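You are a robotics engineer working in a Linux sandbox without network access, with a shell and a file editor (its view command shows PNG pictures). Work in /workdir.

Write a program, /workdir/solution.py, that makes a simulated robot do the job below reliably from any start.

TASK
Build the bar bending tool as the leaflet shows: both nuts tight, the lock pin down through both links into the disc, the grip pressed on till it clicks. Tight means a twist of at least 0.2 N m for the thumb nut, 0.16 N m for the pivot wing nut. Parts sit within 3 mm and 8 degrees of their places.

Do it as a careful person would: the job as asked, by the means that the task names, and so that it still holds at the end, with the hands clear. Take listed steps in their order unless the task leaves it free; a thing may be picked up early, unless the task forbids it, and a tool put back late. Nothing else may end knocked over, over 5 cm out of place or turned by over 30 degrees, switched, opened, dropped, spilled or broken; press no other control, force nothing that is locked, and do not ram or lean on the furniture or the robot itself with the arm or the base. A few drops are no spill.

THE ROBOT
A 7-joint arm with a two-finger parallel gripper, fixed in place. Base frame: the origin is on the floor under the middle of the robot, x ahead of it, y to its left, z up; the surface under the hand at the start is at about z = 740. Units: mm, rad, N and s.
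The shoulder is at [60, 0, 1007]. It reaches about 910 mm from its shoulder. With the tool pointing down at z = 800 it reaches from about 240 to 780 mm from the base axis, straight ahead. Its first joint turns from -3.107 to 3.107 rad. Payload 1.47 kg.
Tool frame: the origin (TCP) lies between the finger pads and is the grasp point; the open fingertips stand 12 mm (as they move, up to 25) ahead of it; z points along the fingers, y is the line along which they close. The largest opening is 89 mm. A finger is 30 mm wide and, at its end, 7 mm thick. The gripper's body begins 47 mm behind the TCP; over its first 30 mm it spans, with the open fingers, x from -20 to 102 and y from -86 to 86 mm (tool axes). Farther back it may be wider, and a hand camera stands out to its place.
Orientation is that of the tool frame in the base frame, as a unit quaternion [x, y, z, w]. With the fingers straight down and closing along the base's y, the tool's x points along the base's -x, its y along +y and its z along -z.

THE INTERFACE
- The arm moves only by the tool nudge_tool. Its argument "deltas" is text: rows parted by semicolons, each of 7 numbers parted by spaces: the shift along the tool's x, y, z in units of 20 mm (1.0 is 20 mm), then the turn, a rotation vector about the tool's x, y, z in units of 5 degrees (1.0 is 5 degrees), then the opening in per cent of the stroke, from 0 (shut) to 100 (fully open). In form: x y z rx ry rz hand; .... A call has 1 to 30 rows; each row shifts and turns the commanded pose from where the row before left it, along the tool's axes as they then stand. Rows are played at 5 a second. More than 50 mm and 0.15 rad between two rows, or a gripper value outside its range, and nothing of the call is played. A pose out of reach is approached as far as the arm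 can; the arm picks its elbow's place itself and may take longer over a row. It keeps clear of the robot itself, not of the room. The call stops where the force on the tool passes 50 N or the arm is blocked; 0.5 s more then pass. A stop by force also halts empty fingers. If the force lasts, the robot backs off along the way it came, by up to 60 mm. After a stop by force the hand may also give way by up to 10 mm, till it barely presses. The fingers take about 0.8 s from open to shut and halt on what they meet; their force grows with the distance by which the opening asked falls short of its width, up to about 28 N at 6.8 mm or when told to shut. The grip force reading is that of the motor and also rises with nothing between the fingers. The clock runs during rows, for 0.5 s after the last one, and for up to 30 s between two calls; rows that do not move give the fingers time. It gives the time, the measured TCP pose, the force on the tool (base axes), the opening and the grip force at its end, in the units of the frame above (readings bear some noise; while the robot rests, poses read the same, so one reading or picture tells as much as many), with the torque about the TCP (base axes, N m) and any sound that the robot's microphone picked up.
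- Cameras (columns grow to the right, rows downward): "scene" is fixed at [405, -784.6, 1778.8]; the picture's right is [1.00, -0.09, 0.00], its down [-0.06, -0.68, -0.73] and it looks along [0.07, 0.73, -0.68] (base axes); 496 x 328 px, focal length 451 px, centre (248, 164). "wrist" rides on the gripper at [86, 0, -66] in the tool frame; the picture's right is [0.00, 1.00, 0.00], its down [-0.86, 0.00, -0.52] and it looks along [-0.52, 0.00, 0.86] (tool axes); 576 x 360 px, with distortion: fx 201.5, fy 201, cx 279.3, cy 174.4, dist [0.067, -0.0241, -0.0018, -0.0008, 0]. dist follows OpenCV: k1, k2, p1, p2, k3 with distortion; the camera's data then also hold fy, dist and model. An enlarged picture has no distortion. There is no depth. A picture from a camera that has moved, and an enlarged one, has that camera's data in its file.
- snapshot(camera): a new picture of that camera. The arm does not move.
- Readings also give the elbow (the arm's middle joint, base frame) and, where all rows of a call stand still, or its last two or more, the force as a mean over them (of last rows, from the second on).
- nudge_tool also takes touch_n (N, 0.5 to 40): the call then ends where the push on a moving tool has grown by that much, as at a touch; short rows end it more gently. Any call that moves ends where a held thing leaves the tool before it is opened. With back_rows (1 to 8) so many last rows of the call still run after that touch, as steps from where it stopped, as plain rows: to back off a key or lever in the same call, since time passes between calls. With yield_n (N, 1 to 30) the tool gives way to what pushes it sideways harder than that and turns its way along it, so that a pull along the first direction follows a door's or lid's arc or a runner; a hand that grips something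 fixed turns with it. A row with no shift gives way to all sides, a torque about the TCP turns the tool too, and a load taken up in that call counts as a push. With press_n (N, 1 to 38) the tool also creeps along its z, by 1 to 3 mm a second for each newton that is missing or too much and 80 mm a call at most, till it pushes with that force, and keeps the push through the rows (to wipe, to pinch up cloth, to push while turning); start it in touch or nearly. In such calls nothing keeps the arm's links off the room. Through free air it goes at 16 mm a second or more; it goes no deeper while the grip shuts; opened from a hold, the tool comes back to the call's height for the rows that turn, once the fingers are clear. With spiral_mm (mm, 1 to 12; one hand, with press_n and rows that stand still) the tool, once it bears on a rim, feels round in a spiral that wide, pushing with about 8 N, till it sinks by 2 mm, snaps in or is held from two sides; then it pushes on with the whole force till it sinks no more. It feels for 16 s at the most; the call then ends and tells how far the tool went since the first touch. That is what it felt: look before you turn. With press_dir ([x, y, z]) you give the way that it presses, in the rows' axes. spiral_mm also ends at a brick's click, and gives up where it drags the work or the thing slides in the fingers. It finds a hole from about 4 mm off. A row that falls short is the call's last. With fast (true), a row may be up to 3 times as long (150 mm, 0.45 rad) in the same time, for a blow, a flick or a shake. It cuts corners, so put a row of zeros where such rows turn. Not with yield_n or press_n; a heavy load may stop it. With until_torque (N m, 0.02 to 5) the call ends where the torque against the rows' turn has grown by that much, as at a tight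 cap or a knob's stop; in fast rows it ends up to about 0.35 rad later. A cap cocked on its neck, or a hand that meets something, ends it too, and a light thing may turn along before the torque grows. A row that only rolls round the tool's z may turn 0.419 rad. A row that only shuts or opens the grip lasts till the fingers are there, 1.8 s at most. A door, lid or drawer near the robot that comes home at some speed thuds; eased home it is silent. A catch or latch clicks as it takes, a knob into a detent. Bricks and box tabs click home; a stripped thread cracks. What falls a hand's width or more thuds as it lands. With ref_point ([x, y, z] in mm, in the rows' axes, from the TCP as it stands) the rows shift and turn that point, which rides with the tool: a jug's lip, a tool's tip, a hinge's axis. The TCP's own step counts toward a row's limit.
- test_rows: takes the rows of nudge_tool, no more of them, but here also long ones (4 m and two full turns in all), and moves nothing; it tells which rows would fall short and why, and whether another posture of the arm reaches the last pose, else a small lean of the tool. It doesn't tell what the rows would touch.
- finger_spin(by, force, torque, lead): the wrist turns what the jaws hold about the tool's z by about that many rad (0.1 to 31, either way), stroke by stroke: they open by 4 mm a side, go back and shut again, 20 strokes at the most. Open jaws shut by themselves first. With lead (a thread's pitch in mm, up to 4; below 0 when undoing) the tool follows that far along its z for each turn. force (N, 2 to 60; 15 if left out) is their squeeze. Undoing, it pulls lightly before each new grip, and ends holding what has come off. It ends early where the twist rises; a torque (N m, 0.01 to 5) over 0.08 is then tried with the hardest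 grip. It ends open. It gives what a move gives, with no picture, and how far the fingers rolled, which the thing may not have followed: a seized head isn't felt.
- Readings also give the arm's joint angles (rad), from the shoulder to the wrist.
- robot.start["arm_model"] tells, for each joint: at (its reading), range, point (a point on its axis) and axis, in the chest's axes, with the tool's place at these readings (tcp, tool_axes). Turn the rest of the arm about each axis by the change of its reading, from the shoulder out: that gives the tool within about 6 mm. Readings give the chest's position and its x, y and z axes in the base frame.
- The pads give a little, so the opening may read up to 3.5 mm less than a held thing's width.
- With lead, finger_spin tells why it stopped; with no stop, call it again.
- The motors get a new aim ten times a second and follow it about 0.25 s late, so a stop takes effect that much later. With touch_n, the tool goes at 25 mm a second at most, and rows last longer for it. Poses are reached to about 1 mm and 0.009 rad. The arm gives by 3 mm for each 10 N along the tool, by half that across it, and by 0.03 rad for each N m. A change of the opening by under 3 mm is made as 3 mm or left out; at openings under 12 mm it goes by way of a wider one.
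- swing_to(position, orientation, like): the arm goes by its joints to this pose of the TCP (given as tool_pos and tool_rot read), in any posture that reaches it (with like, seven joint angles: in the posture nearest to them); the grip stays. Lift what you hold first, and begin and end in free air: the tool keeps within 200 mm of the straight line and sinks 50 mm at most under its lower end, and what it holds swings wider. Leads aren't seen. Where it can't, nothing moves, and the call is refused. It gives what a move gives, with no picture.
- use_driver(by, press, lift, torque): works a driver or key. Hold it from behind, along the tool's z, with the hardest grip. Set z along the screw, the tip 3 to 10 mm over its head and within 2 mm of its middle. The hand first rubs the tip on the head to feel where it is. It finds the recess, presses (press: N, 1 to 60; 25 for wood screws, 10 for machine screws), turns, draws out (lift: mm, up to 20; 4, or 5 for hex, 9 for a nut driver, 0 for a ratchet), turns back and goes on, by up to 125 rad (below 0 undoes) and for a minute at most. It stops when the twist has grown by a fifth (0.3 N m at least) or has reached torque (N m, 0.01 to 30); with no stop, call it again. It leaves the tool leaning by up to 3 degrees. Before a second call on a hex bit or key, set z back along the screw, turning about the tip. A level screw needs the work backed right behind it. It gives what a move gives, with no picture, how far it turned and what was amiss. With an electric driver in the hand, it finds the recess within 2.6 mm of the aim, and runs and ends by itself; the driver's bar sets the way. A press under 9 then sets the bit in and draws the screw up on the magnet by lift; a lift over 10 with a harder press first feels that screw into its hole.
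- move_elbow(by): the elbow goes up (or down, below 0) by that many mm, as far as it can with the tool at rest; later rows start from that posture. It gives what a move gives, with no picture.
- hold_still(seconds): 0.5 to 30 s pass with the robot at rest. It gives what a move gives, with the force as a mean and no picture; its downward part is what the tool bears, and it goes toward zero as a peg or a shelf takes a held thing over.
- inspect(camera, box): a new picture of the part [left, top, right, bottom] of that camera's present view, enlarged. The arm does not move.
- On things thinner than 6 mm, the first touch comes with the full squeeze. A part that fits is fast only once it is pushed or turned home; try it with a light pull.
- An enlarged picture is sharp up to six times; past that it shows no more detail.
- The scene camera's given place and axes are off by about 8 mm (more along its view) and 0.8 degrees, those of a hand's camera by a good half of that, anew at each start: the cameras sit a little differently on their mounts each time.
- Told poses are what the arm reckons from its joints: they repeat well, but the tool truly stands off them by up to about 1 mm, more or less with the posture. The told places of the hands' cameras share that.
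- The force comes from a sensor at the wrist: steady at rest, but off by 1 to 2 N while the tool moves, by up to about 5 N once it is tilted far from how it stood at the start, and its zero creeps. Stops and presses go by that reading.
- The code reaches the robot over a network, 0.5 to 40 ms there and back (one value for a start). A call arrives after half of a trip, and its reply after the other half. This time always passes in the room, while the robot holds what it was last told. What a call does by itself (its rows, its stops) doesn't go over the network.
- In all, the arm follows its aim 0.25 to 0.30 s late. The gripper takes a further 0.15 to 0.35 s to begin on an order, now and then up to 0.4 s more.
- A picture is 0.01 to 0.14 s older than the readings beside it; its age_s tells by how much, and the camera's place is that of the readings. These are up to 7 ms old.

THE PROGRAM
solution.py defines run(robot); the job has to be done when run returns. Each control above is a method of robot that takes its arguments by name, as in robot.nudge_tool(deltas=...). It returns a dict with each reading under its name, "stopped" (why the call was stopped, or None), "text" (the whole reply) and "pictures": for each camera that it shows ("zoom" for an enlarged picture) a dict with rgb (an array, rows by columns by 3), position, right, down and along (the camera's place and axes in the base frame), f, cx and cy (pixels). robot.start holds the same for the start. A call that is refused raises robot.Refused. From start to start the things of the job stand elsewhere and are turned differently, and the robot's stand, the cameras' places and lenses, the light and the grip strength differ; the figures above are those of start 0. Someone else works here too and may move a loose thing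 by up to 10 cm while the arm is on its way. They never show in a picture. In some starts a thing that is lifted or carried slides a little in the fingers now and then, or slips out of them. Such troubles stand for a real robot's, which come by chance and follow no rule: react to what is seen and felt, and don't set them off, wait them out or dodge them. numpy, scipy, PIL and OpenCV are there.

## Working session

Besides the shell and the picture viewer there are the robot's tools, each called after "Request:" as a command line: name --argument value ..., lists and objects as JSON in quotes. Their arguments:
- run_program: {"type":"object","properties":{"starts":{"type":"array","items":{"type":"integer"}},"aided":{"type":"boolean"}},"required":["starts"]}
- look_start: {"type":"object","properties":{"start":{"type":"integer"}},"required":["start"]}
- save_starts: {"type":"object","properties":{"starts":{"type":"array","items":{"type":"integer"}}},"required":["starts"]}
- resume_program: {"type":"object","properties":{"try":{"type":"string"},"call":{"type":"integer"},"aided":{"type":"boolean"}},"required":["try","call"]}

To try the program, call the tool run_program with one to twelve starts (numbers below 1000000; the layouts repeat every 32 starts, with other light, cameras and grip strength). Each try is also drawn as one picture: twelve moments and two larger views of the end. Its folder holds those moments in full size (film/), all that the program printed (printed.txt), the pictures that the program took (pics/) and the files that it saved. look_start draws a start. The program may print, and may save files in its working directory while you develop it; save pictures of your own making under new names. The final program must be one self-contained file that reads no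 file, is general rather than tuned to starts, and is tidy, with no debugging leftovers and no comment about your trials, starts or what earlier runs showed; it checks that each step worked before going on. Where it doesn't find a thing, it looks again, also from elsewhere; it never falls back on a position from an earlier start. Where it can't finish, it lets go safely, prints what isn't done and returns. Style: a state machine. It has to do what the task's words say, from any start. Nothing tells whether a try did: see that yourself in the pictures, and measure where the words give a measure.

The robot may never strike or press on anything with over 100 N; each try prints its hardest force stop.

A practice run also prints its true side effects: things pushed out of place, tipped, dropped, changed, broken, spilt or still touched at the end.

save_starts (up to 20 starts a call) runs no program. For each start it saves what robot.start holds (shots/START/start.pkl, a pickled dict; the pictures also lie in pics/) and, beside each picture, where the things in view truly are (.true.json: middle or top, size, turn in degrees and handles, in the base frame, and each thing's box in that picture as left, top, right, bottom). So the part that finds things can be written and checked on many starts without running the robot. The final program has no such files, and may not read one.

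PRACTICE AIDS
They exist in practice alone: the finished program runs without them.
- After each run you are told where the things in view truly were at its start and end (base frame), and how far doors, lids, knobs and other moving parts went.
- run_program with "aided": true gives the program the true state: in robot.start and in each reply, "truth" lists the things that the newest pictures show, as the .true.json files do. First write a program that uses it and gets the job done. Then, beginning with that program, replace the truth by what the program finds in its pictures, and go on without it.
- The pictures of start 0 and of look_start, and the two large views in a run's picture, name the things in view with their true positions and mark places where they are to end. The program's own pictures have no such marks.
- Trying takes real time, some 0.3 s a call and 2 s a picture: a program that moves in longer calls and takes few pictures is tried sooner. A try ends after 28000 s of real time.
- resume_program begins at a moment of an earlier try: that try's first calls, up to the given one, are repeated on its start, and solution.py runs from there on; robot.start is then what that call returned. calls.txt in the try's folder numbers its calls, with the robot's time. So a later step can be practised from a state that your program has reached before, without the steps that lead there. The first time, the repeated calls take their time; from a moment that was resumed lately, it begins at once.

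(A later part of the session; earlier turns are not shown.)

```bash
cd /workdir && cat src/p6_bench.py; cat sm.sh ev.sh ln.sh
```

```text
# ---------------------------------------------------------------- what is known of the bench

BORNE_OUT = 0.42
SURVEY_SPOTS = ((-360, 90), (-360, -90), (-360, -260), (-120, -260), (-120, -90),
                (130, -90), (130, -260), (380, -260), (380, -90), (380, 90))
CALIBRATION_POSES = (((0, 0, 220), 0), ((-40, 45, 150), 0), ((-40, -45, 150), 0), ((0, 0, 160), 2.1), ((0, 0, 160), -2.1))


class Bench:
    """The things on the bench top, as the hand's camera last saw them."""

    def __init__(self, arm):
        self.arm = arm
        self.base = self.rack = self.leaflet = None
        self.done, self.loose, self.strange, self.places = [], [], [], []
        self.lever = self.handle_play = 0.0

    @property
    def to_do(self):
        return [step for step in STEPS if step not in self.done]

    @property
    def assembly(self):
        return [self.base, *map(self.seated, self.done)]

    @property
    def things(self):
        wall = self.leaflet and Thing("wall", WALL, self.leaflet.pose)
        return [thing for thing in (*self.assembly, self.rack, self.leaflet, wall, *self.loose) if thing]

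    def seat(self, step):
        play = about(HANDLE_PIVOT, (step.kind in (HANDLE, GRIP)) * self.handle_play * Z)
        return self.base.pose @ turn(step.on_lever * self.lever * Z) @ play @ shift(step.seat)

    def seated(self, step):
        return Thing(step.kind.name, step.kind.shape, self.seat(step))

    def room(self, without=None):
        return Room(thing for thing in self.things if thing is not without)

    def neighbours(self, thing, without=()):
        return [other for other in self.things if other not in (thing, *without) and other.shape is not WALL
                and norm(other.middle - thing.middle) < other.shape.radius + thing.shape.radius + 40]

    def free_spots(self, without=None):
        """A few roomy places within easy reach, each midway between two where parts have lain."""
        spots = np.array([(a + b) / 2 for a, b in combinations(self.places, 2)])
        clearance = Bodies(self.room(without).things + self.strange).distance(spots + 5 * Z)
        chosen = []
        for spot in spots[np.argsort(abs(norm((spots - SHOULDER)[:, :2]) - 520) / 6 - np.minimum(clearance, 110))]:
            if len(chosen) < 4 and all(norm(spot - other) > 60 for other in chosen):
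                chosen.append(spot)
        return chosen

    def locate(self, name, shape, pattern, height, near, reach, plausible=lambda pose: True):
        """Finds a large thing in the camera's whole view."""
        view = self.arm.picture()
        poses = find_pattern(view, near, reach, TABLE_Z + height, pattern, plausible)
        starts = [Thing(name, shape, pose @ shift(along, 0, 0)) for along, pose in product(range(-60, 61, 15), poses)]
        thing, support = max((refine([view], start, on_the_level(10, start), reaches=(8, 5, 3, 2), fewest=60) for start in starts),
                             key=lambda fit: fit[1], default=(None, 0))
        dbg('locate', name, len(starts) // 9, support)
        if support < 0.5:
            raise Setback(f"the {name} was not found")
        return thing

    def find_fixtures(self, near, aside):
        """Finds the leaflet, which stands behind the base, and the rack of stop pins."""
        def behind_base(pose):
            x, y, _ = apply(inverse(pose), near)
            return abs(x) < 260 and -320 < y < 0 and pose[:3, 1] @ level(azimuth(pose[:3, 3])) > 0.6

        self.arm.travel(tool_pose(near + aside + 310 * Z, 0, 0.5 * np.cross(level(azimuth(near)), Z)), self.room())
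        self.leaflet = self.locate("leaflet", LEAFLET, leaflet_pattern, 0, near, 400, behind_base)
        self.rack = self.locate("rack", RACK, rack_pattern, 14, near, 550)

    def find_base(self, near):
        self.arm.go_and_see(near, self.room(), 340)
        self.base = self.locate("base", BASE, base_pattern, 16, near, 150)

    def look_over_work(self):
        """Measures the base and its lever anew, wherever they have got to; a part that has left its seat is to do again."""
        def overview():
            return self.arm.look_at(np.concatenate([part.skeleton for part in self.assembly]), 15)

        side = self.base.pose[:3, 1]
        self.arm.go_and_see(self.base.middle, self.room(), 260, 0.35 * side * np.sign(side @ (self.arm.pose[:3, 0])))
        view = overview()
        if not self.refit([view], self.base.middle):
            self.find_base(self.base.pose[:3, 3])
            view = overview()
            self.base = refine([view], self.base, on_the_level(5, self.base), self.assembly[1:], (4, 2, 1, 0.5))[0]
            self.refit([view], self.base.middle)
        for step in filter(self.free_to_leave, self.done[::-1]):
            part, others = self.seated(step), self.assembly_without(step)
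            seen, support = refine([view], part, (0.7, 0.7, 0.5, 0, 0, 0.02), others, (1.5, 1, 0.6))
            dbg('  audit', STEPS.index(step), support, share_unhidden(part, view.eye, others), seen.middle - part.middle)
            if support < BORNE_OUT and share_unhidden(part, view.eye, others) > 0.4 and not self.confirm(step):
                dbg('!! gone', step.kind.name)
                self.done.remove(step)
        for step in (step for step in self.done if step.kind is HANDLE):
            seen, support = refine([view], self.seated(step), (0.7, 0.7, 0.5, 0, 0, 0.02), self.assembly_without(step), (1.5, 1, 0.6))
            self.handle_play += heading((inverse(self.seat(step)) @ seen.pose)[:, 0]) * (support > BORNE_OUT)

    def free_to_leave(self, step):
        """Is the step's part neither screwed fast nor under a later one?"""
        later = Room(self.seated(other) for other in self.done if STEPS.index(other) > STEPS.index(step))
        return not step.torque and later.gap(self.seated(step).at(raised(self.seat(step), 3))) >= 0

    def assembly_without(self, step):
        return [self.base, *(self.seated(other) for other in self.done if other is not step)]

    def find_on_seat(self, step, heights=(0,)):
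        """The step's part, if a picture shows it at about one of these heights over its seat."""
        part, others = self.seated(step), self.assembly_without(step)
        view = self.arm.look_at(np.r_[part.skeleton, part.skeleton + max(heights) * Z], 10)
        spins = np.arange(0, 180, 15) * DEG if step.kind is WING_NUT else [0]
        starts = [part.at(raised(part.pose, height) @ turn(spin * Z)) for height, spin in product(heights, spins)]
        seen, support = max((refine([view], start, (1, 1, 3, 0, 0, 0.1), others, fewest=30) for start in starts), key=lambda fit: fit[1])
        dbg('check', support, seen.middle - part.middle, rotvec_of(inverse(part.pose) @ seen.pose)[2] / DEG)
        return seen if support > BORNE_OUT else None

    def sees_seated(self, step):
        seen = self.find_on_seat(step)
        return bool(seen) and norm(seen.middle - self.seated(step).middle) < 2.5

    def confirm(self, step):
        """Does a close look, from one side or another, show the step's part in its seat?"""
        for angle in (1.5, -1.5, 0):
            self.look_from_aside(self.seated(step), self.base.pose[:3, :3] @ level(angle), self.assembly_without(step))
            if self.sees_seated(step):
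                return True
        return False

    def calibrate(self):
        """Finds how the camera truly sits on the hand, from several views of the base."""
        arm, base, views = self.arm, self.base, []
        pivot = base.pose[:3, 3]
        for offset, twist in CALIBRATION_POSES:
            arm.travel(tool_pose(pivot + apply(turn(azimuth(pivot) * Z), offset), twist), self.room())
            views.append(arm.look_at(pivot + [85 * Z, *(75 * level(angle) + 24 * Z for angle in range(7))]))

        def unpack(numbers):
            return shift(numbers[:3]) @ turn(numbers[3:6]), shift(*numbers[6:8], 0) @ base.pose @ turn(numbers[8] * Z)

        def poses_for(numbers):
            correction, pose = unpack(numbers)
            return [view.pose @ inverse(view.pose @ correction) @ pose for view in views]

        numbers, support = adjust(views, base, poses_for, (5, 5, 6, 0.01, 0.01, 0.01, 8, 8, 0.08),
                                  reaches=(6, 4, 2, 1, 0.5, 0.25, 0.25))
        dbg('calibrate', support, numbers[:3], numbers[3:6] / DEG)
        if support < 0.5:
            raise Setback("the views of the base do not agree")
        correction, base.pose = unpack(numbers)
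        arm.correction = arm.correction @ correction

    def refit(self, views, near, held=()):
        """Brings the base and its lever up to date round a point; False if the views do not bear the base out."""
        base, support = refine(views, self.base, (2, 2, 0, 0, 0, 0.005), [*held, *self.assembly[1:]], axes=shift(near))
        dbg('base', support, (base.pose - self.base.pose)[:2, 3], rotvec_of(inverse(self.base.pose) @ base.pose)[2] / DEG)
        if support < (0.3 if held else BORNE_OUT):
            return False
        self.base, best = base, 0.53 if held else 0.35
        pivot, parts = base.pose @ turn(self.lever * Z), self.assembly
        swinging = [part for part, step in zip(parts[1:], self.done) if step.on_lever]
        lever = Shape(*(replace(prism, place=inverse(pivot) @ part.pose @ prism.place)
                        for part in swinging for prism in part.shape.prisms))
        others = [*held, *(part for part in parts if part not in swinging)]
        for swing in sorted(np.arange(-60, 61, 3) * DEG, key=abs)[:3 if held else None] if swinging else ():
            seen, support = refine(views, Thing("lever", lever, pivot @ turn(swing * Z)), (0.2, 0.2, 0, 0, 0, 0.02),
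                                   others, (1.5, 1, 0.5, 0.25), base.pose, 150)
            dbg('lever', swing / DEG, support, heading((inverse(base.pose) @ seen.pose)[:, 0]) / DEG, [len(Trace(v, seen, others).points) for v in views])
            if support > best:
                best, self.lever = support, heading((inverse(base.pose) @ seen.pose)[:, 0])
            if support > 0.53:
                break
        return True

    def parts_of(self, kind):
        return [part for part in self.loose if part.name == kind.name]

    def surplus(self, kind):
        """How many more such parts are known than the remaining steps need."""
        return len(self.parts_of(kind)) - sum(step.kind.name == kind.name for step in self.to_do)

    def doubtful(self):
        """The parts that were seen least surely, those of which there are too many first."""
        def spare(part):
            return sum(other.score < part.score for other in self.parts_of(part)) < self.surplus(part)

        ranked = sorted(self.loose, key=lambda part: part.score - spare(part))
        return [part for part in ranked[:4] if part.score < 0.6 or spare(part)]

    def survey(self, slant=np.zeros(3)):
        """Goes over the whole bench top; yields after each look."""
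        for x, y in SURVEY_SPOTS:
            yield self.visit(apply(self.leaflet.pose, (x, y, 0)), 340, slant)
        for thing in self.strange[:8]:
            if thing in self.strange:
                yield self.visit(thing.middle, 300, slant)

    def search_near(self, kind, point, slant):
        """Looks for a part round a point; yields after each look."""
        yield self.visit(point, 380, slant)
        yield self.hunt(kind, point, slant)
        if Bodies([self.base]).distance(point[None])[0] < 120:
            yield self.hunt(kind, self.base.middle, slant)
        self.strange.sort(key=lambda thing: norm(thing.middle - point))
        for thing in self.strange[:3] + self.doubtful():
            self.loose = [part for part in self.loose if part is not thing]
            yield self.visit(thing.middle, 280, slant)
            yield self.hunt(kind, thing.middle, slant)

    def visit(self, point, distance, slant=np.zeros(3)):
        if self.arm.go_and_see(point, self.room(), distance, slant):
            self.scan(point)

    def hunt(self, kind, point, slant):
        """Looks round a point for a part that has fallen on or against something."""
        if not self.arm.go_and_see(point, self.room(), 280, slant):
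            return
        doubtful, view, finds = self.doubtful(), self.arm.look_at(point, 140), []
        known = [thing for thing in self.things if thing not in doubtful]
        for blob in [blob for blob in find_strays(view, known, kind) if self.within_bounds(blob.middle)][:5]:
            close_view = self.arm.look_at(view.at_height(blob.pixels, TABLE_Z + 30), 15 + max(kind.shape.radius - blob.size[1] / 2, 0) * 2)
            finds.append(make_out(blob, [close_view], kind, self.neighbours(blob.mark, doubtful)))
        for part in sorted(finds, key=lambda part: -part.score)[:2]:
            if part.score > BORNE_OUT and self.surplus(kind) < 0:
                self.examine(part)

    def look_from_aside(self, part, side, others):
        """Brings the camera to that side of the part, or to the nearest from which the others hide little of it."""
        slants = [0.6 * level(heading(side) + angle) for angle in (0, 1, -1, 2, -2)]
        slants.sort(key=lambda slant: -min(share_unhidden(part, part.middle + 250 * unit(Z + slant), others), 0.8))
        any(self.arm.go_and_see(part.middle, self.room(), 250, slant) for slant in slants)

    def examine(self, part):
        """Takes a second look at a part, from another side; gives what it proves to be, or None."""
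        first, kind = part.views[0], KINDS[part.name]
        side = level(heading(part.pose[:, 2]) if abs(part.pose[2, 2]) < 0.5 else azimuth(part.middle))
        self.look_from_aside(part, -side * np.sign(side @ (first.eye - part.middle)), self.neighbours(part))
        self.loose = [other for other in self.loose if other is not part]
        clashing = [other for other in self.loose if norm((other.middle - part.middle)[:2]) < 9 or Room([other]).gap(part) < -3]
        views, others = [first, self.arm.look_at(part.skeleton, 15)], self.neighbours(part, clashing)
        seen = replace(likeliest(part.rivals, views, others), blob=part.blob)
        seen.score = min(seen.score, 1.2 * refine(views[1:], seen, on_the_level(0.5, seen), others, (0.6, 0.35))[1])
        if part.blob and (seen.score < 0.52 or len(part.rivals) == 1):
            seen = make_out(part.blob, views, kind, others)
        dbg('second', seen.score)
        if seen.score < max([BORNE_OUT] + [other.score for other in clashing]):
            return None
        self.loose = [other for other in self.loose if other not in clashing] + [seen]
        return seen

    def within_bounds(self, point):
        x, y, _ = apply(inverse(self.leaflet.pose), point)
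        return -620 < x < 640 and -420 < y < 200

    def scan(self, point):
        """Brings what is known of the surroundings of a point up to date."""
        view = self.arm.look_at(point, 0.42 * norm((self.arm.pose @ CAMERA_MOUNT)[:3, 3] - point))
        covered = silhouette(view, [*view.blinds, self.leaflet], 8).astype(np.uint8)

        def share_in_sight(thing):
            pixels = view.pixels(thing.skeleton)
            return (view.holds(pixels, 5) & (sample(covered, pixels) == 0)).mean()

        self.strange = [thing for thing in self.strange if share_in_sight(thing) < 1]
        if share_in_sight(self.rack) > 0.6:
            self.rack, support = refine([view], self.rack, on_the_level(5, self.rack), self.neighbours(self.rack), (5, 3, 1.5, 0.8))
            dbg('rack', support)
        for part in [part for part in self.loose if share_in_sight(part) > 0.9]:
            seen, support = refine([view], part, on_the_level(2, part), self.neighbours(part), (2, 1))
            dbg('  still', part.name, support, norm(seen.middle - part.middle))
            if support < 0.25 or norm(seen.middle - part.middle) > 3:
                self.loose.remove(part)
        for hole in RACK.prisms[1:]:
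            pin = Thing(STOP_PIN.name, STOP_PIN.shape, self.rack.pose @ hole.place @ shift(-hole.half * Z))
            if share_in_sight(pin) == 1 and all(norm(part.middle - pin.middle) > 15 for part in self.loose):
                pin, score = refine([view], pin, on_the_level(1, pin), self.neighbours(pin), (1.5, 0.8))
                dbg('  pin', hole.place[0, 3], score)
                if score > 0.4:
                    pin = likeliest([(1.0, pin)], [self.arm.look_at(pin.skeleton, 15)], self.neighbours(pin))
                    self.loose += [pin] * int(pin.score > 0.45)
        for blob in find_blobs(view, self.things):
            if not self.within_bounds(blob.middle) or blob.share_under(self.loose) > 0.5:
                continue
            kinds = {step.kind: 1.0 if self.surplus(step.kind) < 0 else 0.8 for step in self.to_do}
            part = blob.whole and identify(blob, self.arm.look_at(blob.ground, 22), kinds, self.neighbours(blob.mark))
            if part and part.score > 0.36:
                self.loose.append(part)
                self.places.append(np.r_[part.middle[:2], TABLE_Z])
            else:
                self.strange.append(blob.mark)
        bodies = Bodies(self.loose)
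        self.strange = [thing for thing in self.strange if bodies.distance(thing.middle[None])[0] > 15]

#!/bin/bash
# sm.sh prefix : setbacks per run (repeats folded)
for d in /workdir/runs/$1*; do echo "-- $(basename $d): $(grep '^==' $d/trace.txt | tail -1) $(tail -1 $d/trace.txt)"; sed 's/the hand did not get to its place//; s/stopped in row [0-9]*: //' $d/trace.txt | awk '/^==/{s=$3" "$NF; c=$NF} /^!!|^Traceback|Error/{m=substr($0,4,90); if(m==l){printf " %s",c}else{if(l)print ""; printf "   %s %s",s,m}; l=m} END{if(l)print ""}' | head -${2:-14}; done
#!/bin/bash
# ev.sh run from to [width]: events between calls
awk -v a=$2 -v b=$3 '/^   [0-9]+ /{n=$1; if($2=="pic")p=$3} n>=a&&n<=b&&!/^   [0-9]/{print "p"p" "$0}' /workdir/runs/$1/trace.txt | grep -Ev '^p[0-9]+ +(still|pin|rack|base|lever|locate|audit)' | sed -E "s/'//g; s/ +/ /g; s/^p[0-9]+ == ([A-Z_]+).* (@[0-9]+)/\1\2/; s/\. / /g; s/\.\]/]/" | cut -c1-${4:-100} | tr '\n' ';' | sed -E 's/;(CHOOSE|RECOVER)/\n\1/g'; echo
#!/bin/bash
# ln.sh run from to [width]: trace lines between calls
awk -v a=$2 -v b=$3 '/^   [0-9]+ /{n=$1} n>=a&&n<=b' /workdir/runs/$1/trace.txt | sed 's/ nudge_//; s/^  *//; s/stopped in row/st/; s/ T\[[^]]*\]//; s/the commanded pose is now the measured one//' | cut -c1-${4:-170}
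```

```bash
cd /workdir && cat src/p2_models.py
```

```text
# ---------------------------------------------------------------- the kit

STOP_HOLES = {angle: 58 * level(angle * DEG) for angle in (-45, 45, 90, 135, 180)}
BASE = Shape(
    block("yellow", 275, 156, 0, 8, 52.5, bevel=(0, 1)),
    rod("blue", 150, 8, 24), bore(8.5, 8, 24, 66, bevel=(None, 0)),
    *(bore(10.5, 8, 24, x, y, (None, 0)) for x, y, _ in STOP_HOLES.values()),
    rod("steel", 14, 24, 72.5, bevel=(0, 2)), rod("steel", 7.9, 72.5, 85.5, bevel=(None, 1)),
    rod("steel", 8, 24, 59, -29, -50, (0, 1)), rod("steel", 8, 24, 40, 5, -50, (0, 1.5)),
    rod("steel", 14, 8, 30, 122, 54, (0, 2)), rod("steel", 14, 8, 30, 122, -54, (0, 2)),
    block("yellow", 20, 40, 8, 23.8, 122), block("yellow", 16, 40, 8, 31.8, 176), spacing=4)
RACK = Shape(block("black", 244, 36, 0, 18), *(bore(10.7, 4, 18, 40 * k - 100, bevel=(None, 0)) for k in range(6)), spacing=4)
LEAFLET = Shape(block("white", 420, 299, 0, 2, y=149.5, on=turn(62 * DEG * X)), block("white", 420, 186, 0, 2, y=97), spacing=8)
WALL = Shape(block("white", 3000, 100, 0, 1200, y=245))

FLIP, ON_SIDE, ON_END = turn(np.pi * X), turn(np.pi / 2 * X), turn(np.pi / 2 * Y)
UPRIGHT = np.eye(4)


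@dataclass
class Hold:
    """Where the pads can meet a part from both sides, as points midway between them; they must cover over 'share' of these."""
    points: np.ndarray
    width: float
    across: np.ndarray
    cost: float = 0.0
    share: float = 0.0


def round_hold(diameter, *stretches):
    return [Hold(np.outer(np.concatenate([np.arange(z0, z1, 0.5) for z0, z1 in stretches]), Z), diameter, Y)]


def flat_hold(width, across, centre, size, cost=0.0):
    """Two flat faces of the given size: along the first and the second of the axes that lie in them."""
    axes = [axis for axis in (X, Y, Z) if not axis @ across]
    offsets = np.array(list(product(*(np.arange(0.5 - length / 2, length / 2) for length in size))))
    return [Hold(centre + offsets @ axes, width, side * across, cost) for side in (1, -1)]


@dataclass(eq=False)
class Kind:
    """A sort of part. It looks the same 'folds' times in a turn (0: round), and upside down if 'flips'."""
    name: str
    shape: Shape
    colour: str
    holds: list
    lies: tuple = (UPRIGHT, ON_END)
    folds: int = 0
    flips: bool = True

    @cached_property
    def rests(self):
        """Its poses on a level top at z = 0, with its middle over the origin; the usual one first."""
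        poses = [lie @ shift(-self.shape.middle) for lie in self.lies]
        return [raised(pose, -apply(pose, self.shape.skeleton)[:, 2].min()) for pose in poses]

    @cached_property
    def twins(self):
        """The turns that leave it looking the same, apart from those of a round part about its axis."""
        folds = max(self.folds, 1)
        overs = [UPRIGHT] + [about(self.shape.middle * Z, np.pi * X)] * self.flips
        return [turn(2 * np.pi * k / folds * Z) @ over for k in range(folds) for over in overs]

    @property
    def height(self):
        return 2 * self.shape.middle[2]


def ring_shape(colour, diameter, height, hole, bevel=0.8):
    return Shape(rod(colour, diameter, 0, height, bevel=(bevel, bevel)), bore(hole, 0, height, bevel=(1, 1)), spacing=2)


def former_shape(diameter, flange):
    return Shape(rod("steel", diameter, 0, flange, bevel=(0.8, 0)), bore(14.6, 0, 24, bevel=(1, None)),
                 rod("steel", diameter, 24 - flange, 24, bevel=(0, 0.8)), bore(14.6, 0, 24, bevel=(None, 1)))


def grip_shape(width):
    """The grip's cross-section flattens to the width between the fingers."""
    prisms = rod("black", 25.7, 0, 52, bevel=(0.6, 0)), bore(14.6, 0, 52, bevel=(1.2, None)), rod("black", 25.7, 52, 62, bevel=(None, 2.6))
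    return Shape(*(replace(prism, place=np.diag([1, min(width / 26, 1), 1, 1]) @ prism.place) for prism in prisms))


def wing(side):
    upright = shift(0, 2.25, 0) @ ON_SIDE
    return block("steel", 19, 10.6, 0, 4.5, corner=5, on=upright @ shift(13.9 * side, 12.8, 0) @ turn(57 * side * DEG * Z))


def wing_tip_hold(roll, side):
    """A nut that lies rolled onto one wing meets one pad lower than the other."""
    points = [(0, y * np.sin(roll), z) for y in (-15, 15) for z in (14.4, 17.6)]
    return Hold(apply(turn(roll * Z), points), 42, side * level(roll), 1, 0.9)


WING_ROLLS = (0, 20 * DEG, -20 * DEG)
SQUARE_FORMER = Kind("square former", Shape(block("steel", 34, 34, 0, 24, corner=2), bore(14.7, 0, 24)), "steel",
                     flat_hold(34, Y, (0, 0, 12), (30, 24)), folds=4)
SMALL_FORMER = Kind("small former", former_shape(36, 8.8), "steel", round_hold(36, (1, 8), (16, 23)))
LARGE_FORMER = Kind("large former", former_shape(48, 8.2), "steel", round_hold(48, (1, 8), (16, 23)))
ANVIL = Kind("anvil block", Shape(block("green", 64, 24, 0, 22, corner=2), bore(8.8, 0, 22, -17), bore(8.8, 0, 22, 17)),
             "green", flat_hold(24, Y, (0, 0, 11), (30, 22)) + flat_hold(22, Z, (0, 0, 11), (24, 24), 1),
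             (UPRIGHT, ON_SIDE, ON_END), folds=2)
THUMB_NUT = Kind("thumb nut", Shape(rod("brass", 14, 0, 5.7, bevel=(0, None)), bore(8.5, 0, 17, bevel=(0.5, None)),
                                    rod("brass", 26, 5.7, 17), bore(8.5, 0, 17, bevel=(None, 0.5)), spacing=2),
                 "brass", round_hold(26, (6, 17)), (UPRIGHT, FLIP, ON_END, turn(43.5 * DEG * Y)), flips=False)
STOP_PIN = Kind("plain stop pin", Shape(rod("steel", 10, 0, 54, bevel=(1.7, 1.7)), spacing=2), "steel",
                round_hold(10, (28, 52)))
STOP_ROLLER = Kind("stop roller", ring_shape("black", 24, 26, 10.6), "black", round_hold(24, (1, 25)))
LINK = Kind("lever link", Shape(block("red", 154, 28, 0, 8, 62, corner=8), bore(14.4, 0, 8), bore(8.6, 0, 8, 66),
                                *(bore(10.4, 0, 8, x) for x in (45, 96, 124))),
            "red", [hold for x in (70, 55, 85, 40, 105, 20) for hold in flat_hold(28, Y, (x, 0, 4), (30, 8), abs(x - 65) / 15)],
            (UPRIGHT,), folds=1)
SHOULDERED_PIN = Kind("shouldered pin", Shape(rod("steel", 10, 0, 7.5, bevel=(1.65, 0)), rod("steel", 10, 31.5, 39, bevel=(0, 1.65)),
                                              rod("steel", 14, 7.5, 31.5, bevel=(0.4, 0.4)), spacing=2),
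                      "steel", round_hold(14, (8, 31)))
PRESSURE_ROLLER = Kind("pressure roller", ring_shape("brass", 30, 23.5, 14.6), "brass", round_hold(30, (1, 22.5)))
HANDLE = Kind("lever handle", Shape(block("red", 56, 24, 0, 23.6, 14), bore(14.5, 0, 23.6), bore(14.5, 0, 23.6, 28),
                                    block("red", 82, 19.8, 0, 9.8, 83), rod("steel", 14, 9.8, 62, 110, bevel=(0, 2))),
              "red", flat_hold(24, Y, (27, 0, 12), (30, 23)) + flat_hold(23.6, Z, (27, 0, 11.8), (30, 24), 1)
              + flat_hold(19.8, Y, (62, 0, 5), (30, 9), 2) + flat_hold(14, X, (110, 0, 42), (1, 34), 3),
              (UPRIGHT, ON_SIDE, inverse(ON_SIDE)), folds=1, flips=False)
WASHER = Kind("thrust washer", ring_shape("brass", 28, 8, 14.6, 0.6), "brass", round_hold(28, (1, 7.5)))
WING_NUT = Kind("wing nut", Shape(rod("steel", 17.6, 0, 12, bevel=(0.5, 0.8)), bore(8.5, 0, 12, bevel=(0.6, 0.6)),
                                  wing(1), wing(-1), spacing=2),
                "steel", flat_hold(17.6, Y, (0, 0, 6), (1, 11)) + [wing_tip_hold(roll, side) for roll in WING_ROLLS for side in (1, -1)],
                (UPRIGHT, *(ON_SIDE @ turn(roll * Z) for roll in WING_ROLLS), turn(126 * DEG * X), FLIP), folds=2, flips=False)
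LOCK_PIN = Kind("lock pin", Shape(rod("steel", 8, 0, 53, bevel=(1.8, None)), rod("red", 14, 53, 58, bevel=(0, None)),
                                  rod("red", 20, 58, 72, bevel=(1.5, 2.5)), spacing=2),
                "red", round_hold(20, (59.5, 69.5)) + flat_hold(72, Z, (0, 0, 36), (4, 4), 2),
                (turn(84.2 * DEG * Y), FLIP), flips=False)
GRIP = Kind("grip", grip_shape(26), "black", round_hold(26, (26, 59)) + flat_hold(62, Z, (0, 0, 31), (18, 18), 1),
            (ON_END, UPRIGHT, FLIP), flips=False)


@dataclass(eq=False)
class Step:
    """A part's seat in the base's frame, and the heights over it at which it meets a pin or a hole.

    It is first lowered to 'pause' over the seat; there, one that 'steers' can swing the lever."""
    kind: Kind
    seat: tuple
    entries: tuple
    torque: float = 0.0
    pause: float = 0.0
    steers: bool = False

    @property
    def on_lever(self):
        return self.kind is LINK or self.seat[1] == 0 < self.seat[0]


STEPS = (
    Step(SQUARE_FORMER, (122, -54, 8), (22,)),
    Step(SMALL_FORMER, (122, 54, 8), (22,)),
    Step(ANVIL, (-12, -50, 24), (35, 16)),
    Step(THUMB_NUT, (-29, -50, 46), (13,), torque=0.2),
    Step(STOP_PIN, STOP_HOLES[135] + 8 * Z, (16,)),
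    Step(STOP_PIN, STOP_HOLES[-45] + 8 * Z, (16,)),
    Step(STOP_ROLLER, STOP_HOLES[135] + 24 * Z, (38,)),
    Step(STOP_ROLLER, STOP_HOLES[-45] + 24 * Z, (38,)),
    Step(LINK, (0, 0, 24), (61.5, 48.5), steers=True),
    Step(LARGE_FORMER, (0, 0, 32), (53.5, 40.5)),
    Step(SHOULDERED_PIN, (45, 0, 24.5), (7.5,)),
    Step(SHOULDERED_PIN, (96, 0, 24.5), (7.5,), steers=True),
    Step(SHOULDERED_PIN, (124, 0, 24.5), (7.5,), steers=True),
    Step(PRESSURE_ROLLER, (45, 0, 32), (31.5, 24)),
    Step(HANDLE, (96, 0, 32), (31.5, 24), steers=True),
    Step(LINK, (0, 0, 56), (29.5, 16.5, 7.5), steers=True),
    Step(WASHER, (0, 0, 64), (21.5, 8.5)),
    Step(WING_NUT, (0, 0, 72.5), (13,), torque=0.16),
    Step(LOCK_PIN, (66, 0, 11), (53, 21, 13), pause=15.5, steers=True),
    Step(GRIP, (206, 0, 42), (52,), pause=20),
)
PITCH = 1.25
HANDLE_PIVOT = (110, 0, 0)
KINDS = {step.kind.name: step.kind for step in STEPS}


# ---------------------------------------------------------------- the robot's own shape and reach

FULL_OPENING = 88.7
CAMERA_MOUNT = frame((86.3, 0, -66.3), unit(np.array([-0.856, 0, -0.517])), unit(np.array([-0.517, 0, 0.856])))


def fingertip(width):
    """How far the fingertips stand ahead of the TCP at this opening."""
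    return np.sqrt(55 ** 2 - (width / 2 - 8.9) ** 2) - 30.0


@lru_cache(maxsize=None)
def hand_shape(width, whole=True):
    tip, inner, prisms = fingertip(width), width / 2, []
    for side in (UPRIGHT, turn(np.pi * Z)):
        prisms += [block("black", 30, 7, tip - 17, tip, y=inner + 3.5, on=side),
                   block("black", 30, 12, tip - 42, tip - 17, y=inner + 6, on=side),
                   block("black", 33, 15, tip - 54, tip - 41, y=inner + 8.5, on=side),
                   block("black", 30, 48, -9, 6, y=24, on=side @ shift(0, inner + 10, tip - 48) @ turn(-40 * DEG * X))]
    if whole:
        prisms += [block("white", 66, 108, -150, -47, corner=12), block("black", 22, max(132, width + 84), -90, -50),
                   block("black", 30, 38, -120, -68, -45), block("black", 40, 44, -102, -55, 89),
                   block("black", 60, 16, -140, -80, 60), rod("white", 96, -300, -150)]
    return Shape(*prisms)


def azimuth(point):
    return heading(np.asarray(point) - SHOULDER)


def tool_pose(point, twist=0.0, tilt=np.zeros(3)):
    """Fingers down, the camera turned by 'twist' from the side away from the robot, and then tilted."""
    return shift(point) @ turn(tilt) @ turn((azimuth(point) + twist) * Z) @ FLIP


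def twist_and_tilt(pose):
    axis = np.cross(-Z, pose[:3, 2])
    tilt = unit(axis) * np.arctan2(norm(axis), -pose[2, 2])
    return wrap(heading((turn(-tilt) @ pose)[:3, 0]) - azimuth(pose[:3, 3])), tilt


def posture(poses, leeway=0.0):
    """For tool poses, with the elbow up: is each within easy reach, where is the wrist, how lies the forearm.

    A leeway of 1 lets them come nearer to the arm's limits."""
    point, finger = poses[..., :3, 3] - SHOULDER, poses[..., :3, 2]
    forearm = unit(point * (1, 1, 0))
    for _ in range(6):
        offset = unit(forearm - finger * (forearm * finger).sum(-1, keepdims=True))
        wrist = point - 247 * finger - 76 * offset
        span = np.maximum(norm(wrist), 1.0)
        pitch = np.arcsin(wrist[..., 2] / span) - 0.2225 - np.arccos(
            np.clip((351.2 ** 2 + span ** 2 - 297.7 ** 2) / (702.4 * span), -1, 1))
        forearm = unit(wrist * (1, 1, 0)) * np.cos(pitch)[..., None] + np.sin(pitch)[..., None] * Z
    bend, roll = (forearm * offset).sum(-1), (offset * poses[..., :3, 0]).sum(-1)
    droop, ahead = (finger * unit(forearm * forearm[..., 2:] - Z)).sum(-1), (wrist * unit(point * (1, 1, 0))).sum(-1)
    easy = (span < 640 + 4 * leeway) & (ahead > 108 - 8 * leeway) & (bend > 0.33 - 0.08 * leeway)
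    easy &= (droop > -(0.3 + 0.3 * leeway) * bend) & (roll > np.cos((np.where(ahead > 230 - 15 * leeway, 155, 122) + 6 * leeway) * DEG))
    return easy, wrist + SHOULDER, forearm


def overstretched(pose):
    return norm(posture(pose)[1] - SHOULDER) > 645
```

Request:
run_program --starts '[7,1,2,8,11,14]' --aided true

```text
start 7: the program ran to its end; ended at 596 s after 292 calls; force stops 0; side effects: none; picture: runs/029_start7/film.png
truly, at the start (base frame, mm): bender base middle [401.0, 356.0, 783.0], turned -50.0 degrees; anvil block middle [-13.0, 569.0, 751.0], turned 59.0 degrees; plain stop pin middle [153.0, 670.0, 771.0], turned -49.0 degrees; plain stop pin middle [179.0, 640.0, 771.0], turned -49.0 degrees; stop roller middle [85.0, 432.0, 753.0], turned 99.0 degrees; stop roller middle [189.0, 295.0, 753.0], turned -121.0 degrees; lever link middle [556.0, 172.0, 744.0], turned 9.0 degrees; lever link middle [347.0, 164.0, 744.0], turned 157.0 degrees; large former middle [260.0, 737.0, 752.0], turned -17.0 degrees; shouldered pin middle [60.0, 634.0, 760.0], turned -108.0 degrees; shouldered pin middle [224.0, 264.0, 760.0], turned -168.0 degrees; shouldered pin middle [91.0, 531.0, 760.0], turned -122.0 degrees; pressure roller middle [296.0, 273.0, 752.0], turned -12.0 degrees; lever handle middle [479.0, 39.0, 771.0], turned -29.0 degrees; thrust washer middle [99.0, 702.0, 744.0], turned 12.0 degrees; lock pin middle [249.0, 340.0, 747.0], turned -107.0 degrees
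truly, at the end (base frame, mm): bender base middle [401.0, 356.0, 783.0], turned -50.0 degrees; anvil block middle [-13.0, 569.0, 751.0], turned 59.0 degrees; plain stop pin middle [153.0, 670.0, 771.0], turned -49.0 degrees; plain stop pin middle [179.0, 640.0, 771.0], turned -49.0 degrees; stop roller middle [85.0, 432.0, 753.0], turned 99.0 degrees; stop roller middle [189.0, 295.0, 753.0], turned -121.0 degrees; lever link middle [556.0, 172.0, 744.0], turned 9.0 degrees; lever link middle [347.0, 164.0, 744.0], turned 157.0 degrees; large former middle [260.0, 737.0, 752.0], turned -17.0 degrees; shouldered pin middle [60.0, 634.0, 760.0], turned -108.0 degrees; shouldered pin middle [224.0, 264.0, 760.0], turned -168.0 degrees; shouldered pin middle [91.0, 531.0, 760.0], turned -122.0 degrees; pressure roller middle [296.0, 273.0, 752.0], turned -12.0 degrees; lever handle middle [479.0, 39.0, 771.0], turned -29.0 degrees; thrust washer middle [99.0, 702.0, 744.0], turned 12.0 degrees; lock pin middle [249.0, 340.0, 747.0], turned -107.0 degrees

start 1: the program ran to its end; ended at 769 s after 374 calls; force stops 1, the hardest at 72 N; side effects: none; picture: runs/029_start1/film.png
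truly, at the start (base frame, mm): bender base middle [538.0, 220.0, 783.0], turned -42.0 degrees; anvil block middle [193.0, 431.0, 751.0], turned -70.0 degrees; plain stop pin middle [283.0, 544.0, 771.0], turned -45.0 degrees; plain stop pin middle [311.0, 516.0, 771.0], turned -45.0 degrees; stop roller middle [395.0, 324.0, 753.0], turned 157.0 degrees; stop roller middle [147.0, 309.0, 753.0], turned 142.0 degrees; lever link middle [837.0, 26.0, 744.0], turned 99.0 degrees; lever link middle [612.0, -93.0, 744.0], turned -60.0 degrees; large former middle [426.0, 97.0, 752.0], turned -78.0 degrees; shouldered pin middle [478.0, 393.0, 760.0], turned -42.0 degrees; shouldered pin middle [297.0, 368.0, 760.0], turned -89.0 degrees; shouldered pin middle [494.0, 605.0, 760.0], turned -10.0 degrees; pressure roller middle [435.0, 599.0, 752.0], turned -15.0 degrees; lever handle middle [732.0, -60.0, 771.0], turned -44.0 degrees; thrust washer middle [344.0, 406.0, 744.0], turned -43.0 degrees; lock pin middle [218.0, 573.0, 747.0], turned -69.0 degrees
truly, at the end (base frame, mm): bender base middle [538.0, 220.0, 783.0], turned -42.0 degrees; anvil block middle [193.0, 431.0, 751.0], turned -70.0 degrees; plain stop pin middle [283.0, 544.0, 771.0], turned -45.0 degrees; plain stop pin middle [311.0, 516.0, 771.0], turned -45.0 degrees; stop roller middle [395.0, 324.0, 753.0], turned 157.0 degrees; stop roller middle [147.0, 309.0, 753.0], turned 142.0 degrees; lever link middle [837.0, 26.0, 744.0], turned 99.0 degrees; lever link middle [612.0, -93.0, 744.0], turned -60.0 degrees; large former middle [426.0, 97.0, 752.0], turned -78.0 degrees; shouldered pin middle [478.0, 393.0, 760.0], turned -42.0 degrees; shouldered pin middle [297.0, 368.0, 760.0],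 turned -89.0 degrees; shouldered pin middle [494.0, 605.0, 760.0], turned -10.0 degrees; pressure roller middle [435.0, 599.0, 752.0], turned -15.0 degrees; lever handle middle [732.0, -60.0, 771.0], turned -44.0 degrees; thrust washer middle [344.0, 406.0, 744.0], turned -43.0 degrees; lock pin middle [218.0, 573.0, 747.0], turned -69.0 degrees

start 2: the program ran to its end; ended at 904 s after 486 calls; force stops 1, the hardest at 50 N; side effects: none; picture: runs/029_start2/film.png
truly, at the start (base frame, mm): bender base middle [420.0, 284.0, 783.0], turned -43.0 degrees; anvil block middle [37.0, 523.0, 751.0], turned -39.0 degrees; plain stop pin middle [133.0, 575.0, 771.0], turned -51.0 degrees; plain stop pin middle [159.0, 544.0, 771.0], turned -51.0 degrees; stop roller middle [161.0, 440.0, 753.0], turned -94.0 degrees; stop roller middle [235.0, 739.0, 753.0], turned -161.0 degrees; lever link middle [793.0, 146.0, 744.0], turned 80.0 degrees; lever link middle [549.0, 14.0, 744.0], turned -94.0 degrees; large former middle [95.0, 410.0, 752.0], turned -160.0 degrees; shouldered pin middle [41.0, 436.0, 760.0], turned 153.0 degrees; shouldered pin middle [208.0, 403.0, 760.0], turned -87.0 degrees; shouldered pin middle [389.0, 484.0, 760.0], turned 16.0 degrees; pressure roller middle [242.0, 660.0, 752.0], turned -8.0 degrees; lever handle middle [704.0, 234.0, 771.0], turned -159.0 degrees; thrust washer middle [211.0, 343.0, 744.0], turned 59.0 degrees; lock pin middle [227.0, 561.0, 747.0], turned -127.0 degrees
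truly, at the end (base frame, mm): bender base middle [420.0, 284.0, 783.0], turned -43.0 degrees; anvil block middle [37.0, 523.0, 751.0], turned -39.0 degrees; plain stop pin middle [133.0, 575.0, 771.0], turned -51.0 degrees; plain stop pin middle [159.0, 544.0, 771.0], turned -51.0 degrees; stop roller middle [161.0, 440.0, 753.0], turned -94.0 degrees; lever link middle [793.0, 146.0, 744.0], turned 80.0 degrees; lever link middle [549.0, 14.0, 744.0], turned -94.0 degrees; large former middle [95.0, 410.0, 752.0], turned -160.0 degrees; shouldered pin middle [208.0, 403.0, 760.0], turned -87.0 degrees; shouldered pin middle [389.0, 484.0, 760.0], turned 16.0 degrees; pressure roller middle [242.0, 660.0, 752.0], turned -8.0 degrees; lever handle middle [704.0, 234.0, 771.0], turned -159.0 degrees; thrust washer middle [211.0, 343.0, 744.0], turned 59.0 degrees; lock pin middle [227.0, 561.0, 747.0], turned -127.0 degrees; small former middle [136.0, 334.0, 752.0], turned -32.0 degrees; square former middle [47.0, 608.0, 752.0], turned 103.0 degrees

start 8: the program ran to its end; ended at 1105 s after 502 calls; force stops 0; side effects: none; picture: runs/029_start8/film.png
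truly, at the start (base frame, mm): bender base middle [519.0, 154.0, 783.0], turned -128.0 degrees; anvil block middle [214.0, 438.0, 751.0], turned 111.0 degrees; plain stop pin middle [283.0, 544.0, 771.0], turned -45.0 degrees; plain stop pin middle [311.0, 516.0, 771.0], turned -45.0 degrees; stop roller middle [339.0, 273.0, 753.0], turned 146.0 degrees; stop roller middle [219.0, 555.0, 753.0], turned 38.0 degrees; lever link middle [693.0, -156.0, 744.0], turned -73.0 degrees; lever link middle [690.0, 57.0, 744.0], turned 47.0 degrees; large former middle [235.0, 340.0, 752.0], turned 52.0 degrees; shouldered pin middle [180.0, 285.0, 760.0], turned 25.0 degrees; shouldered pin middle [394.0, 316.0, 760.0], turned 104.0 degrees; shouldered pin middle [123.0, 453.0, 760.0], turned 163.0 degrees; pressure roller middle [329.0, 146.0, 752.0], turned -117.0 degrees; lever handle middle [859.0, 15.0, 771.0], turned 138.0 degrees; thrust washer middle [150.0, 332.0, 744.0], turned 143.0 degrees; lock pin middle [332.0, 360.0, 747.0], turned 66.0 degrees
truly, at the end (base frame, mm): bender base middle [519.0, 154.0, 783.0], turned -128.0 degrees; stop roller middle [339.0, 273.0, 753.0], turned 146.0 degrees; lever link middle [693.0, -156.0, 744.0], turned -73.0 degrees; lever link middle [690.0, 57.0, 744.0], turned 47.0 degrees; large former middle [235.0, 340.0, 752.0], turned 52.0 degrees; shouldered pin middle [180.0, 285.0, 760.0], turned 25.0 degrees; shouldered pin middle [394.0, 316.0, 760.0], turned 104.0 degrees; pressure roller middle [329.0, 146.0, 752.0], turned -117.0 degrees; lever handle middle [859.0, 15.0, 771.0], turned 138.0 degrees; thrust washer middle [150.0, 332.0, 744.0], turned 143.0 degrees; lock pin middle [332.0, 360.0, 747.0], turned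 66.0 degrees; square former middle [327.0, 638.0, 752.0], turned -145.0 degrees; pivot wing nut middle [409.0, 250.0, 749.0], turned 120.0 degrees; rubber grip middle [581.0, -39.0, 754.0], turned 1.0 degrees; pin stand middle [354.0, 474.0, 749.0], turned -45.0 degrees; bending tool leaflet middle [624.0, 420.0, 873.0], turned -45.0 degrees

start 11: the program ran to its end; ended at 1088 s after 495 calls; force stops 0; side effects: none; picture: runs/029_start11/film.png
truly, at the start (base frame, mm): bender base middle [570.0, -13.0, 783.0], turned 87.0 degrees; anvil block middle [412.0, 384.0, 751.0], turned -30.0 degrees; plain stop pin middle [635.0, 435.0, 771.0], turned -90.0 degrees; plain stop pin middle [635.0, 395.0, 771.0], turned -90.0 degrees; stop roller middle [425.0, 18.0, 753.0], turned 63.0 degrees; stop roller middle [485.0, 451.0, 753.0], turned -77.0 degrees; lever link middle [429.0, -98.0, 744.0], turned -90.0 degrees; lever link middle [585.0, -264.0, 744.0], turned -86.0 degrees; large former middle [384.0, 196.0, 752.0], turned 48.0 degrees; shouldered pin middle [742.0, 294.0, 760.0], turned -59.0 degrees; shouldered pin middle [627.0, 171.0, 760.0], turned -67.0 degrees; shouldered pin middle [515.0, 194.0, 760.0], turned 140.0 degrees; pressure roller middle [495.0, 244.0, 752.0], turned -130.0 degrees; lever handle middle [458.0, -283.0, 771.0], turned 179.0 degrees; thrust washer middle [471.0, 166.0, 744.0], turned -73.0 degrees; lock pin middle [524.0, 373.0, 747.0], turned -85.0 degrees
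truly, at the end (base frame, mm): bender base middle [570.0, -13.0, 783.0], turned 87.0 degrees; anvil block middle [412.0, 384.0, 751.0], turned -30.0 degrees; plain stop pin middle [635.0, 435.0, 771.0], turned -90.0 degrees; plain stop pin middle [635.0, 395.0, 771.0], turned -90.0 degrees; stop roller middle [425.0, 18.0, 753.0], turned 63.0 degrees; stop roller middle [485.0, 451.0, 753.0], turned -77.0 degrees; lever link middle [429.0, -98.0, 744.0], turned -90.0 degrees; lever link middle [585.0, -264.0, 744.0], turned -86.0 degrees; large former middle [384.0, 196.0, 752.0], turned 48.0 degrees; shouldered pin middle [742.0, 294.0, 760.0], turned -59.0 degrees; shouldered pin middle [627.0, 171.0, 760.0], turned -67.0 degrees; shouldered pin middle [515.0, 194.0, 760.0], turned 140.0 degrees; pressure roller middle [495.0, 244.0, 752.0], turned -130.0 degrees; lever handle middle [458.0, -283.0, 771.0], turned 179.0 degrees; thrust washer middle [471.0, 166.0, 744.0], turned -73.0 degrees; lock pin middle [524.0, 373.0, 747.0], turned -85.0 degrees

start 14: the program ran to its end; ended at 1462 s after 856 calls; force stops 0; side effects: dbender wing nut on the floor; picture: runs/029_start14/film.png
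truly, at the start (base frame, mm): bender base middle [482.0, 201.0, 783.0], turned -47.0 degrees; anvil block middle [152.0, 357.0, 751.0], turned 69.0 degrees; plain stop pin middle [283.0, 544.0, 771.0], turned -45.0 degrees; plain stop pin middle [311.0, 516.0, 771.0], turned -45.0 degrees; stop roller middle [219.0, 434.0, 753.0], turned -18.0 degrees; stop roller middle [461.0, 542.0, 753.0], turned -137.0 degrees; lever link middle [833.0, 157.0, 744.0], turned 7.0 degrees; lever link middle [722.0, 21.0, 744.0], turned 66.0 degrees; large former middle [501.0, 8.0, 752.0], turned -134.0 degrees; shouldered pin middle [274.0, 260.0, 760.0], turned 147.0 degrees; shouldered pin middle [335.0, 176.0, 760.0], turned 120.0 degrees; shouldered pin middle [211.0, 342.0, 760.0], turned 86.0 degrees; pressure roller middle [320.0, 304.0, 752.0], turned 157.0 degrees; lever handle middle [690.0, -164.0, 771.0], turned 102.0 degrees; thrust washer middle [399.0, 582.0, 744.0], turned 47.0 degrees; lock pin middle [135.0, 456.0, 747.0], turned 78.0 degrees
truly, at the end (base frame, mm): bender base middle [482.0, 201.0, 783.0], turned -47.0 degrees; anvil block middle [152.0, 357.0, 751.0], turned 69.0 degrees; plain stop pin middle [283.0, 544.0, 771.0], turned -45.0 degrees; plain stop pin middle [311.0, 516.0, 771.0], turned -45.0 degrees; stop roller middle [219.0, 434.0, 753.0], turned -18.0 degrees; stop roller middle [461.0, 542.0, 753.0], turned -137.0 degrees; lever link middle [833.0, 157.0, 744.0], turned 7.0 degrees; lever link middle [723.0, 22.0, 744.0], turned 65.0 degrees; large former middle [501.0, 8.0, 752.0], turned -134.0 degrees; shouldered pin middle [274.0, 260.0, 760.0], turned 147.0 degrees; shouldered pin middle [335.0, 176.0, 760.0], turned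 120.0 degrees; shouldered pin middle [211.0, 342.0, 760.0], turned 86.0 degrees; pressure roller middle [320.0, 304.0, 752.0], turned 157.0 degrees; lever handle middle [690.0, -164.0, 771.0], turned 102.0 degrees; thrust washer middle [399.0, 582.0, 744.0], turned 47.0 degrees; lock pin middle [135.0, 456.0, 747.0], turned 78.0 degrees
```

```bash
cd /workdir && ./sm.sh 029 30
```

```text
-- 029_start1: == FINISH 17 wing nut @374 real 754.52 cpu 184.37 pics 162
   17 @96 RESULT ok wing nut setbacks 0 detours 0
   17 @143 RESULT ok wing nut setbacks 0 detours 2
   17 @204 TAKE the wing nut slipped out of the fingers
   17 @322 CHOOSE the wing nut cannot be grasped as its seat needs @327 @332 @337 @342 @347 @352 @357 @362 @367 @372
   17 @374 RESULT FAIL wing nut setbacks 12 detours 21
-- 029_start11: == FINISH 17 wing nut @495 real 1092.98 cpu 281.59 pics 199
   17 @95 TAKE the fingers did not close on the wing nut
   17 @108 TAKE the wing nut is not where it was
   17 @143 RESULT ok wing nut setbacks 2 detours 3
   17 @158 RESULT ok wing nut setbacks 0 detours 0
   17 @201 RESULT ok wing nut setbacks 0 detours 2
   17 @216 RESULT ok wing nut setbacks 0 detours 0 @231
   17 @257 TAKE the fingers did not close on the wing nut
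   17 @276 RESULT ok wing nut setbacks 1 detours 2
   17 @430 TAKE the wing nut slipped out of the fingers
   17 @443 CHOOSE the wing nut cannot be grasped as its seat needs @448 @453 @458 @463 @468 @473 @478 @483 @488 @493
   17 @495 RESULT FAIL wing nut setbacks 12 detours 21
-- 029_start14: == FINISH 17 wing nut @856 real 1423.40 cpu 317.09 pics 413
   17 @84 PUT_ASIDE  (the held thing left the tool)
   17 @119 RESULT ok wing nut setbacks 1 detours 2
   17 @134 RESULT ok wing nut setbacks 0 detours 0
   17 @141 CHOOSE a second look does not show the wing nut @149 @157 @166
   17 @194 TAKE the wing nut is not where it was
   17 @210 RESULT ok wing nut setbacks 5 detours 1
   17 @225 RESULT ok wing nut setbacks 0 detours 0 @240
   17 @281 RESULT ok wing nut setbacks 0 detours 2
   17 @315 RESULT ok wing nut setbacks 0 detours 1 @348
   17 @374 PUT_ASIDE  (the held thing left the tool)
   17 @390 RESULT ok wing nut setbacks 1 detours 2
   17 @416 PUT_ASIDE  (the held thing left the tool)
   17 @457 TAKE the fingers did not close on the wing nut
   17 @466 SEARCH no wing nut was found @504 @539 @583 @624 @664 @707 @747 @784 @815
   17 @856 RESULT FAIL wing nut setbacks 12 detours 3
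-- 029_start2: == FINISH 17 wing nut @486 real 929.86 cpu 222.06 pics 210
   17 @90 RESULT ok wing nut setbacks 0 detours 0 @107
   17 @116 TAKE the wing nut slipped out of the fingers
   17 @192 TAKE the fingers did not close on the wing nut
   17 @211 RESULT ok wing nut setbacks 2 detours 5
   17 @244 RESULT ok wing nut setbacks 0 detours 1
   17 @259 RESULT ok wing nut setbacks 0 detours 0
   17 @429 CHOOSE the wing nut cannot be grasped as its seat needs @434 @439 @444 @449 @454 @459 @464 @469 @474 @479 @484
   17 @486 RESULT FAIL wing nut setbacks 12 detours 22
-- 029_start7: == FINISH 17 wing nut @292 real 607.13 cpu 147.73 pics 128
   17 @235 CHOOSE the wing nut cannot be grasped as its seat needs @240 @245 @250 @255 @260 @265 @270 @275 @280 @285 @290
   17 @292 RESULT FAIL wing nut setbacks 12 detours 22
-- 029_start8: == FINISH 17 wing nut @502 real 1135.48 cpu 295.16 pics 209
   17 @177 RESULT ok wing nut setbacks 0 detours 6
   17 @237 RESULT ok wing nut setbacks 0 detours 3
   17 @274 RESULT ok wing nut setbacks 0 detours 1
   17 @444 CHOOSE the wing nut cannot be grasped as its seat needs @450 @455 @460 @465 @470 @475 @480 @485 @490 @495 @500
   17 @502 RESULT FAIL wing nut setbacks 12 detours 22
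```

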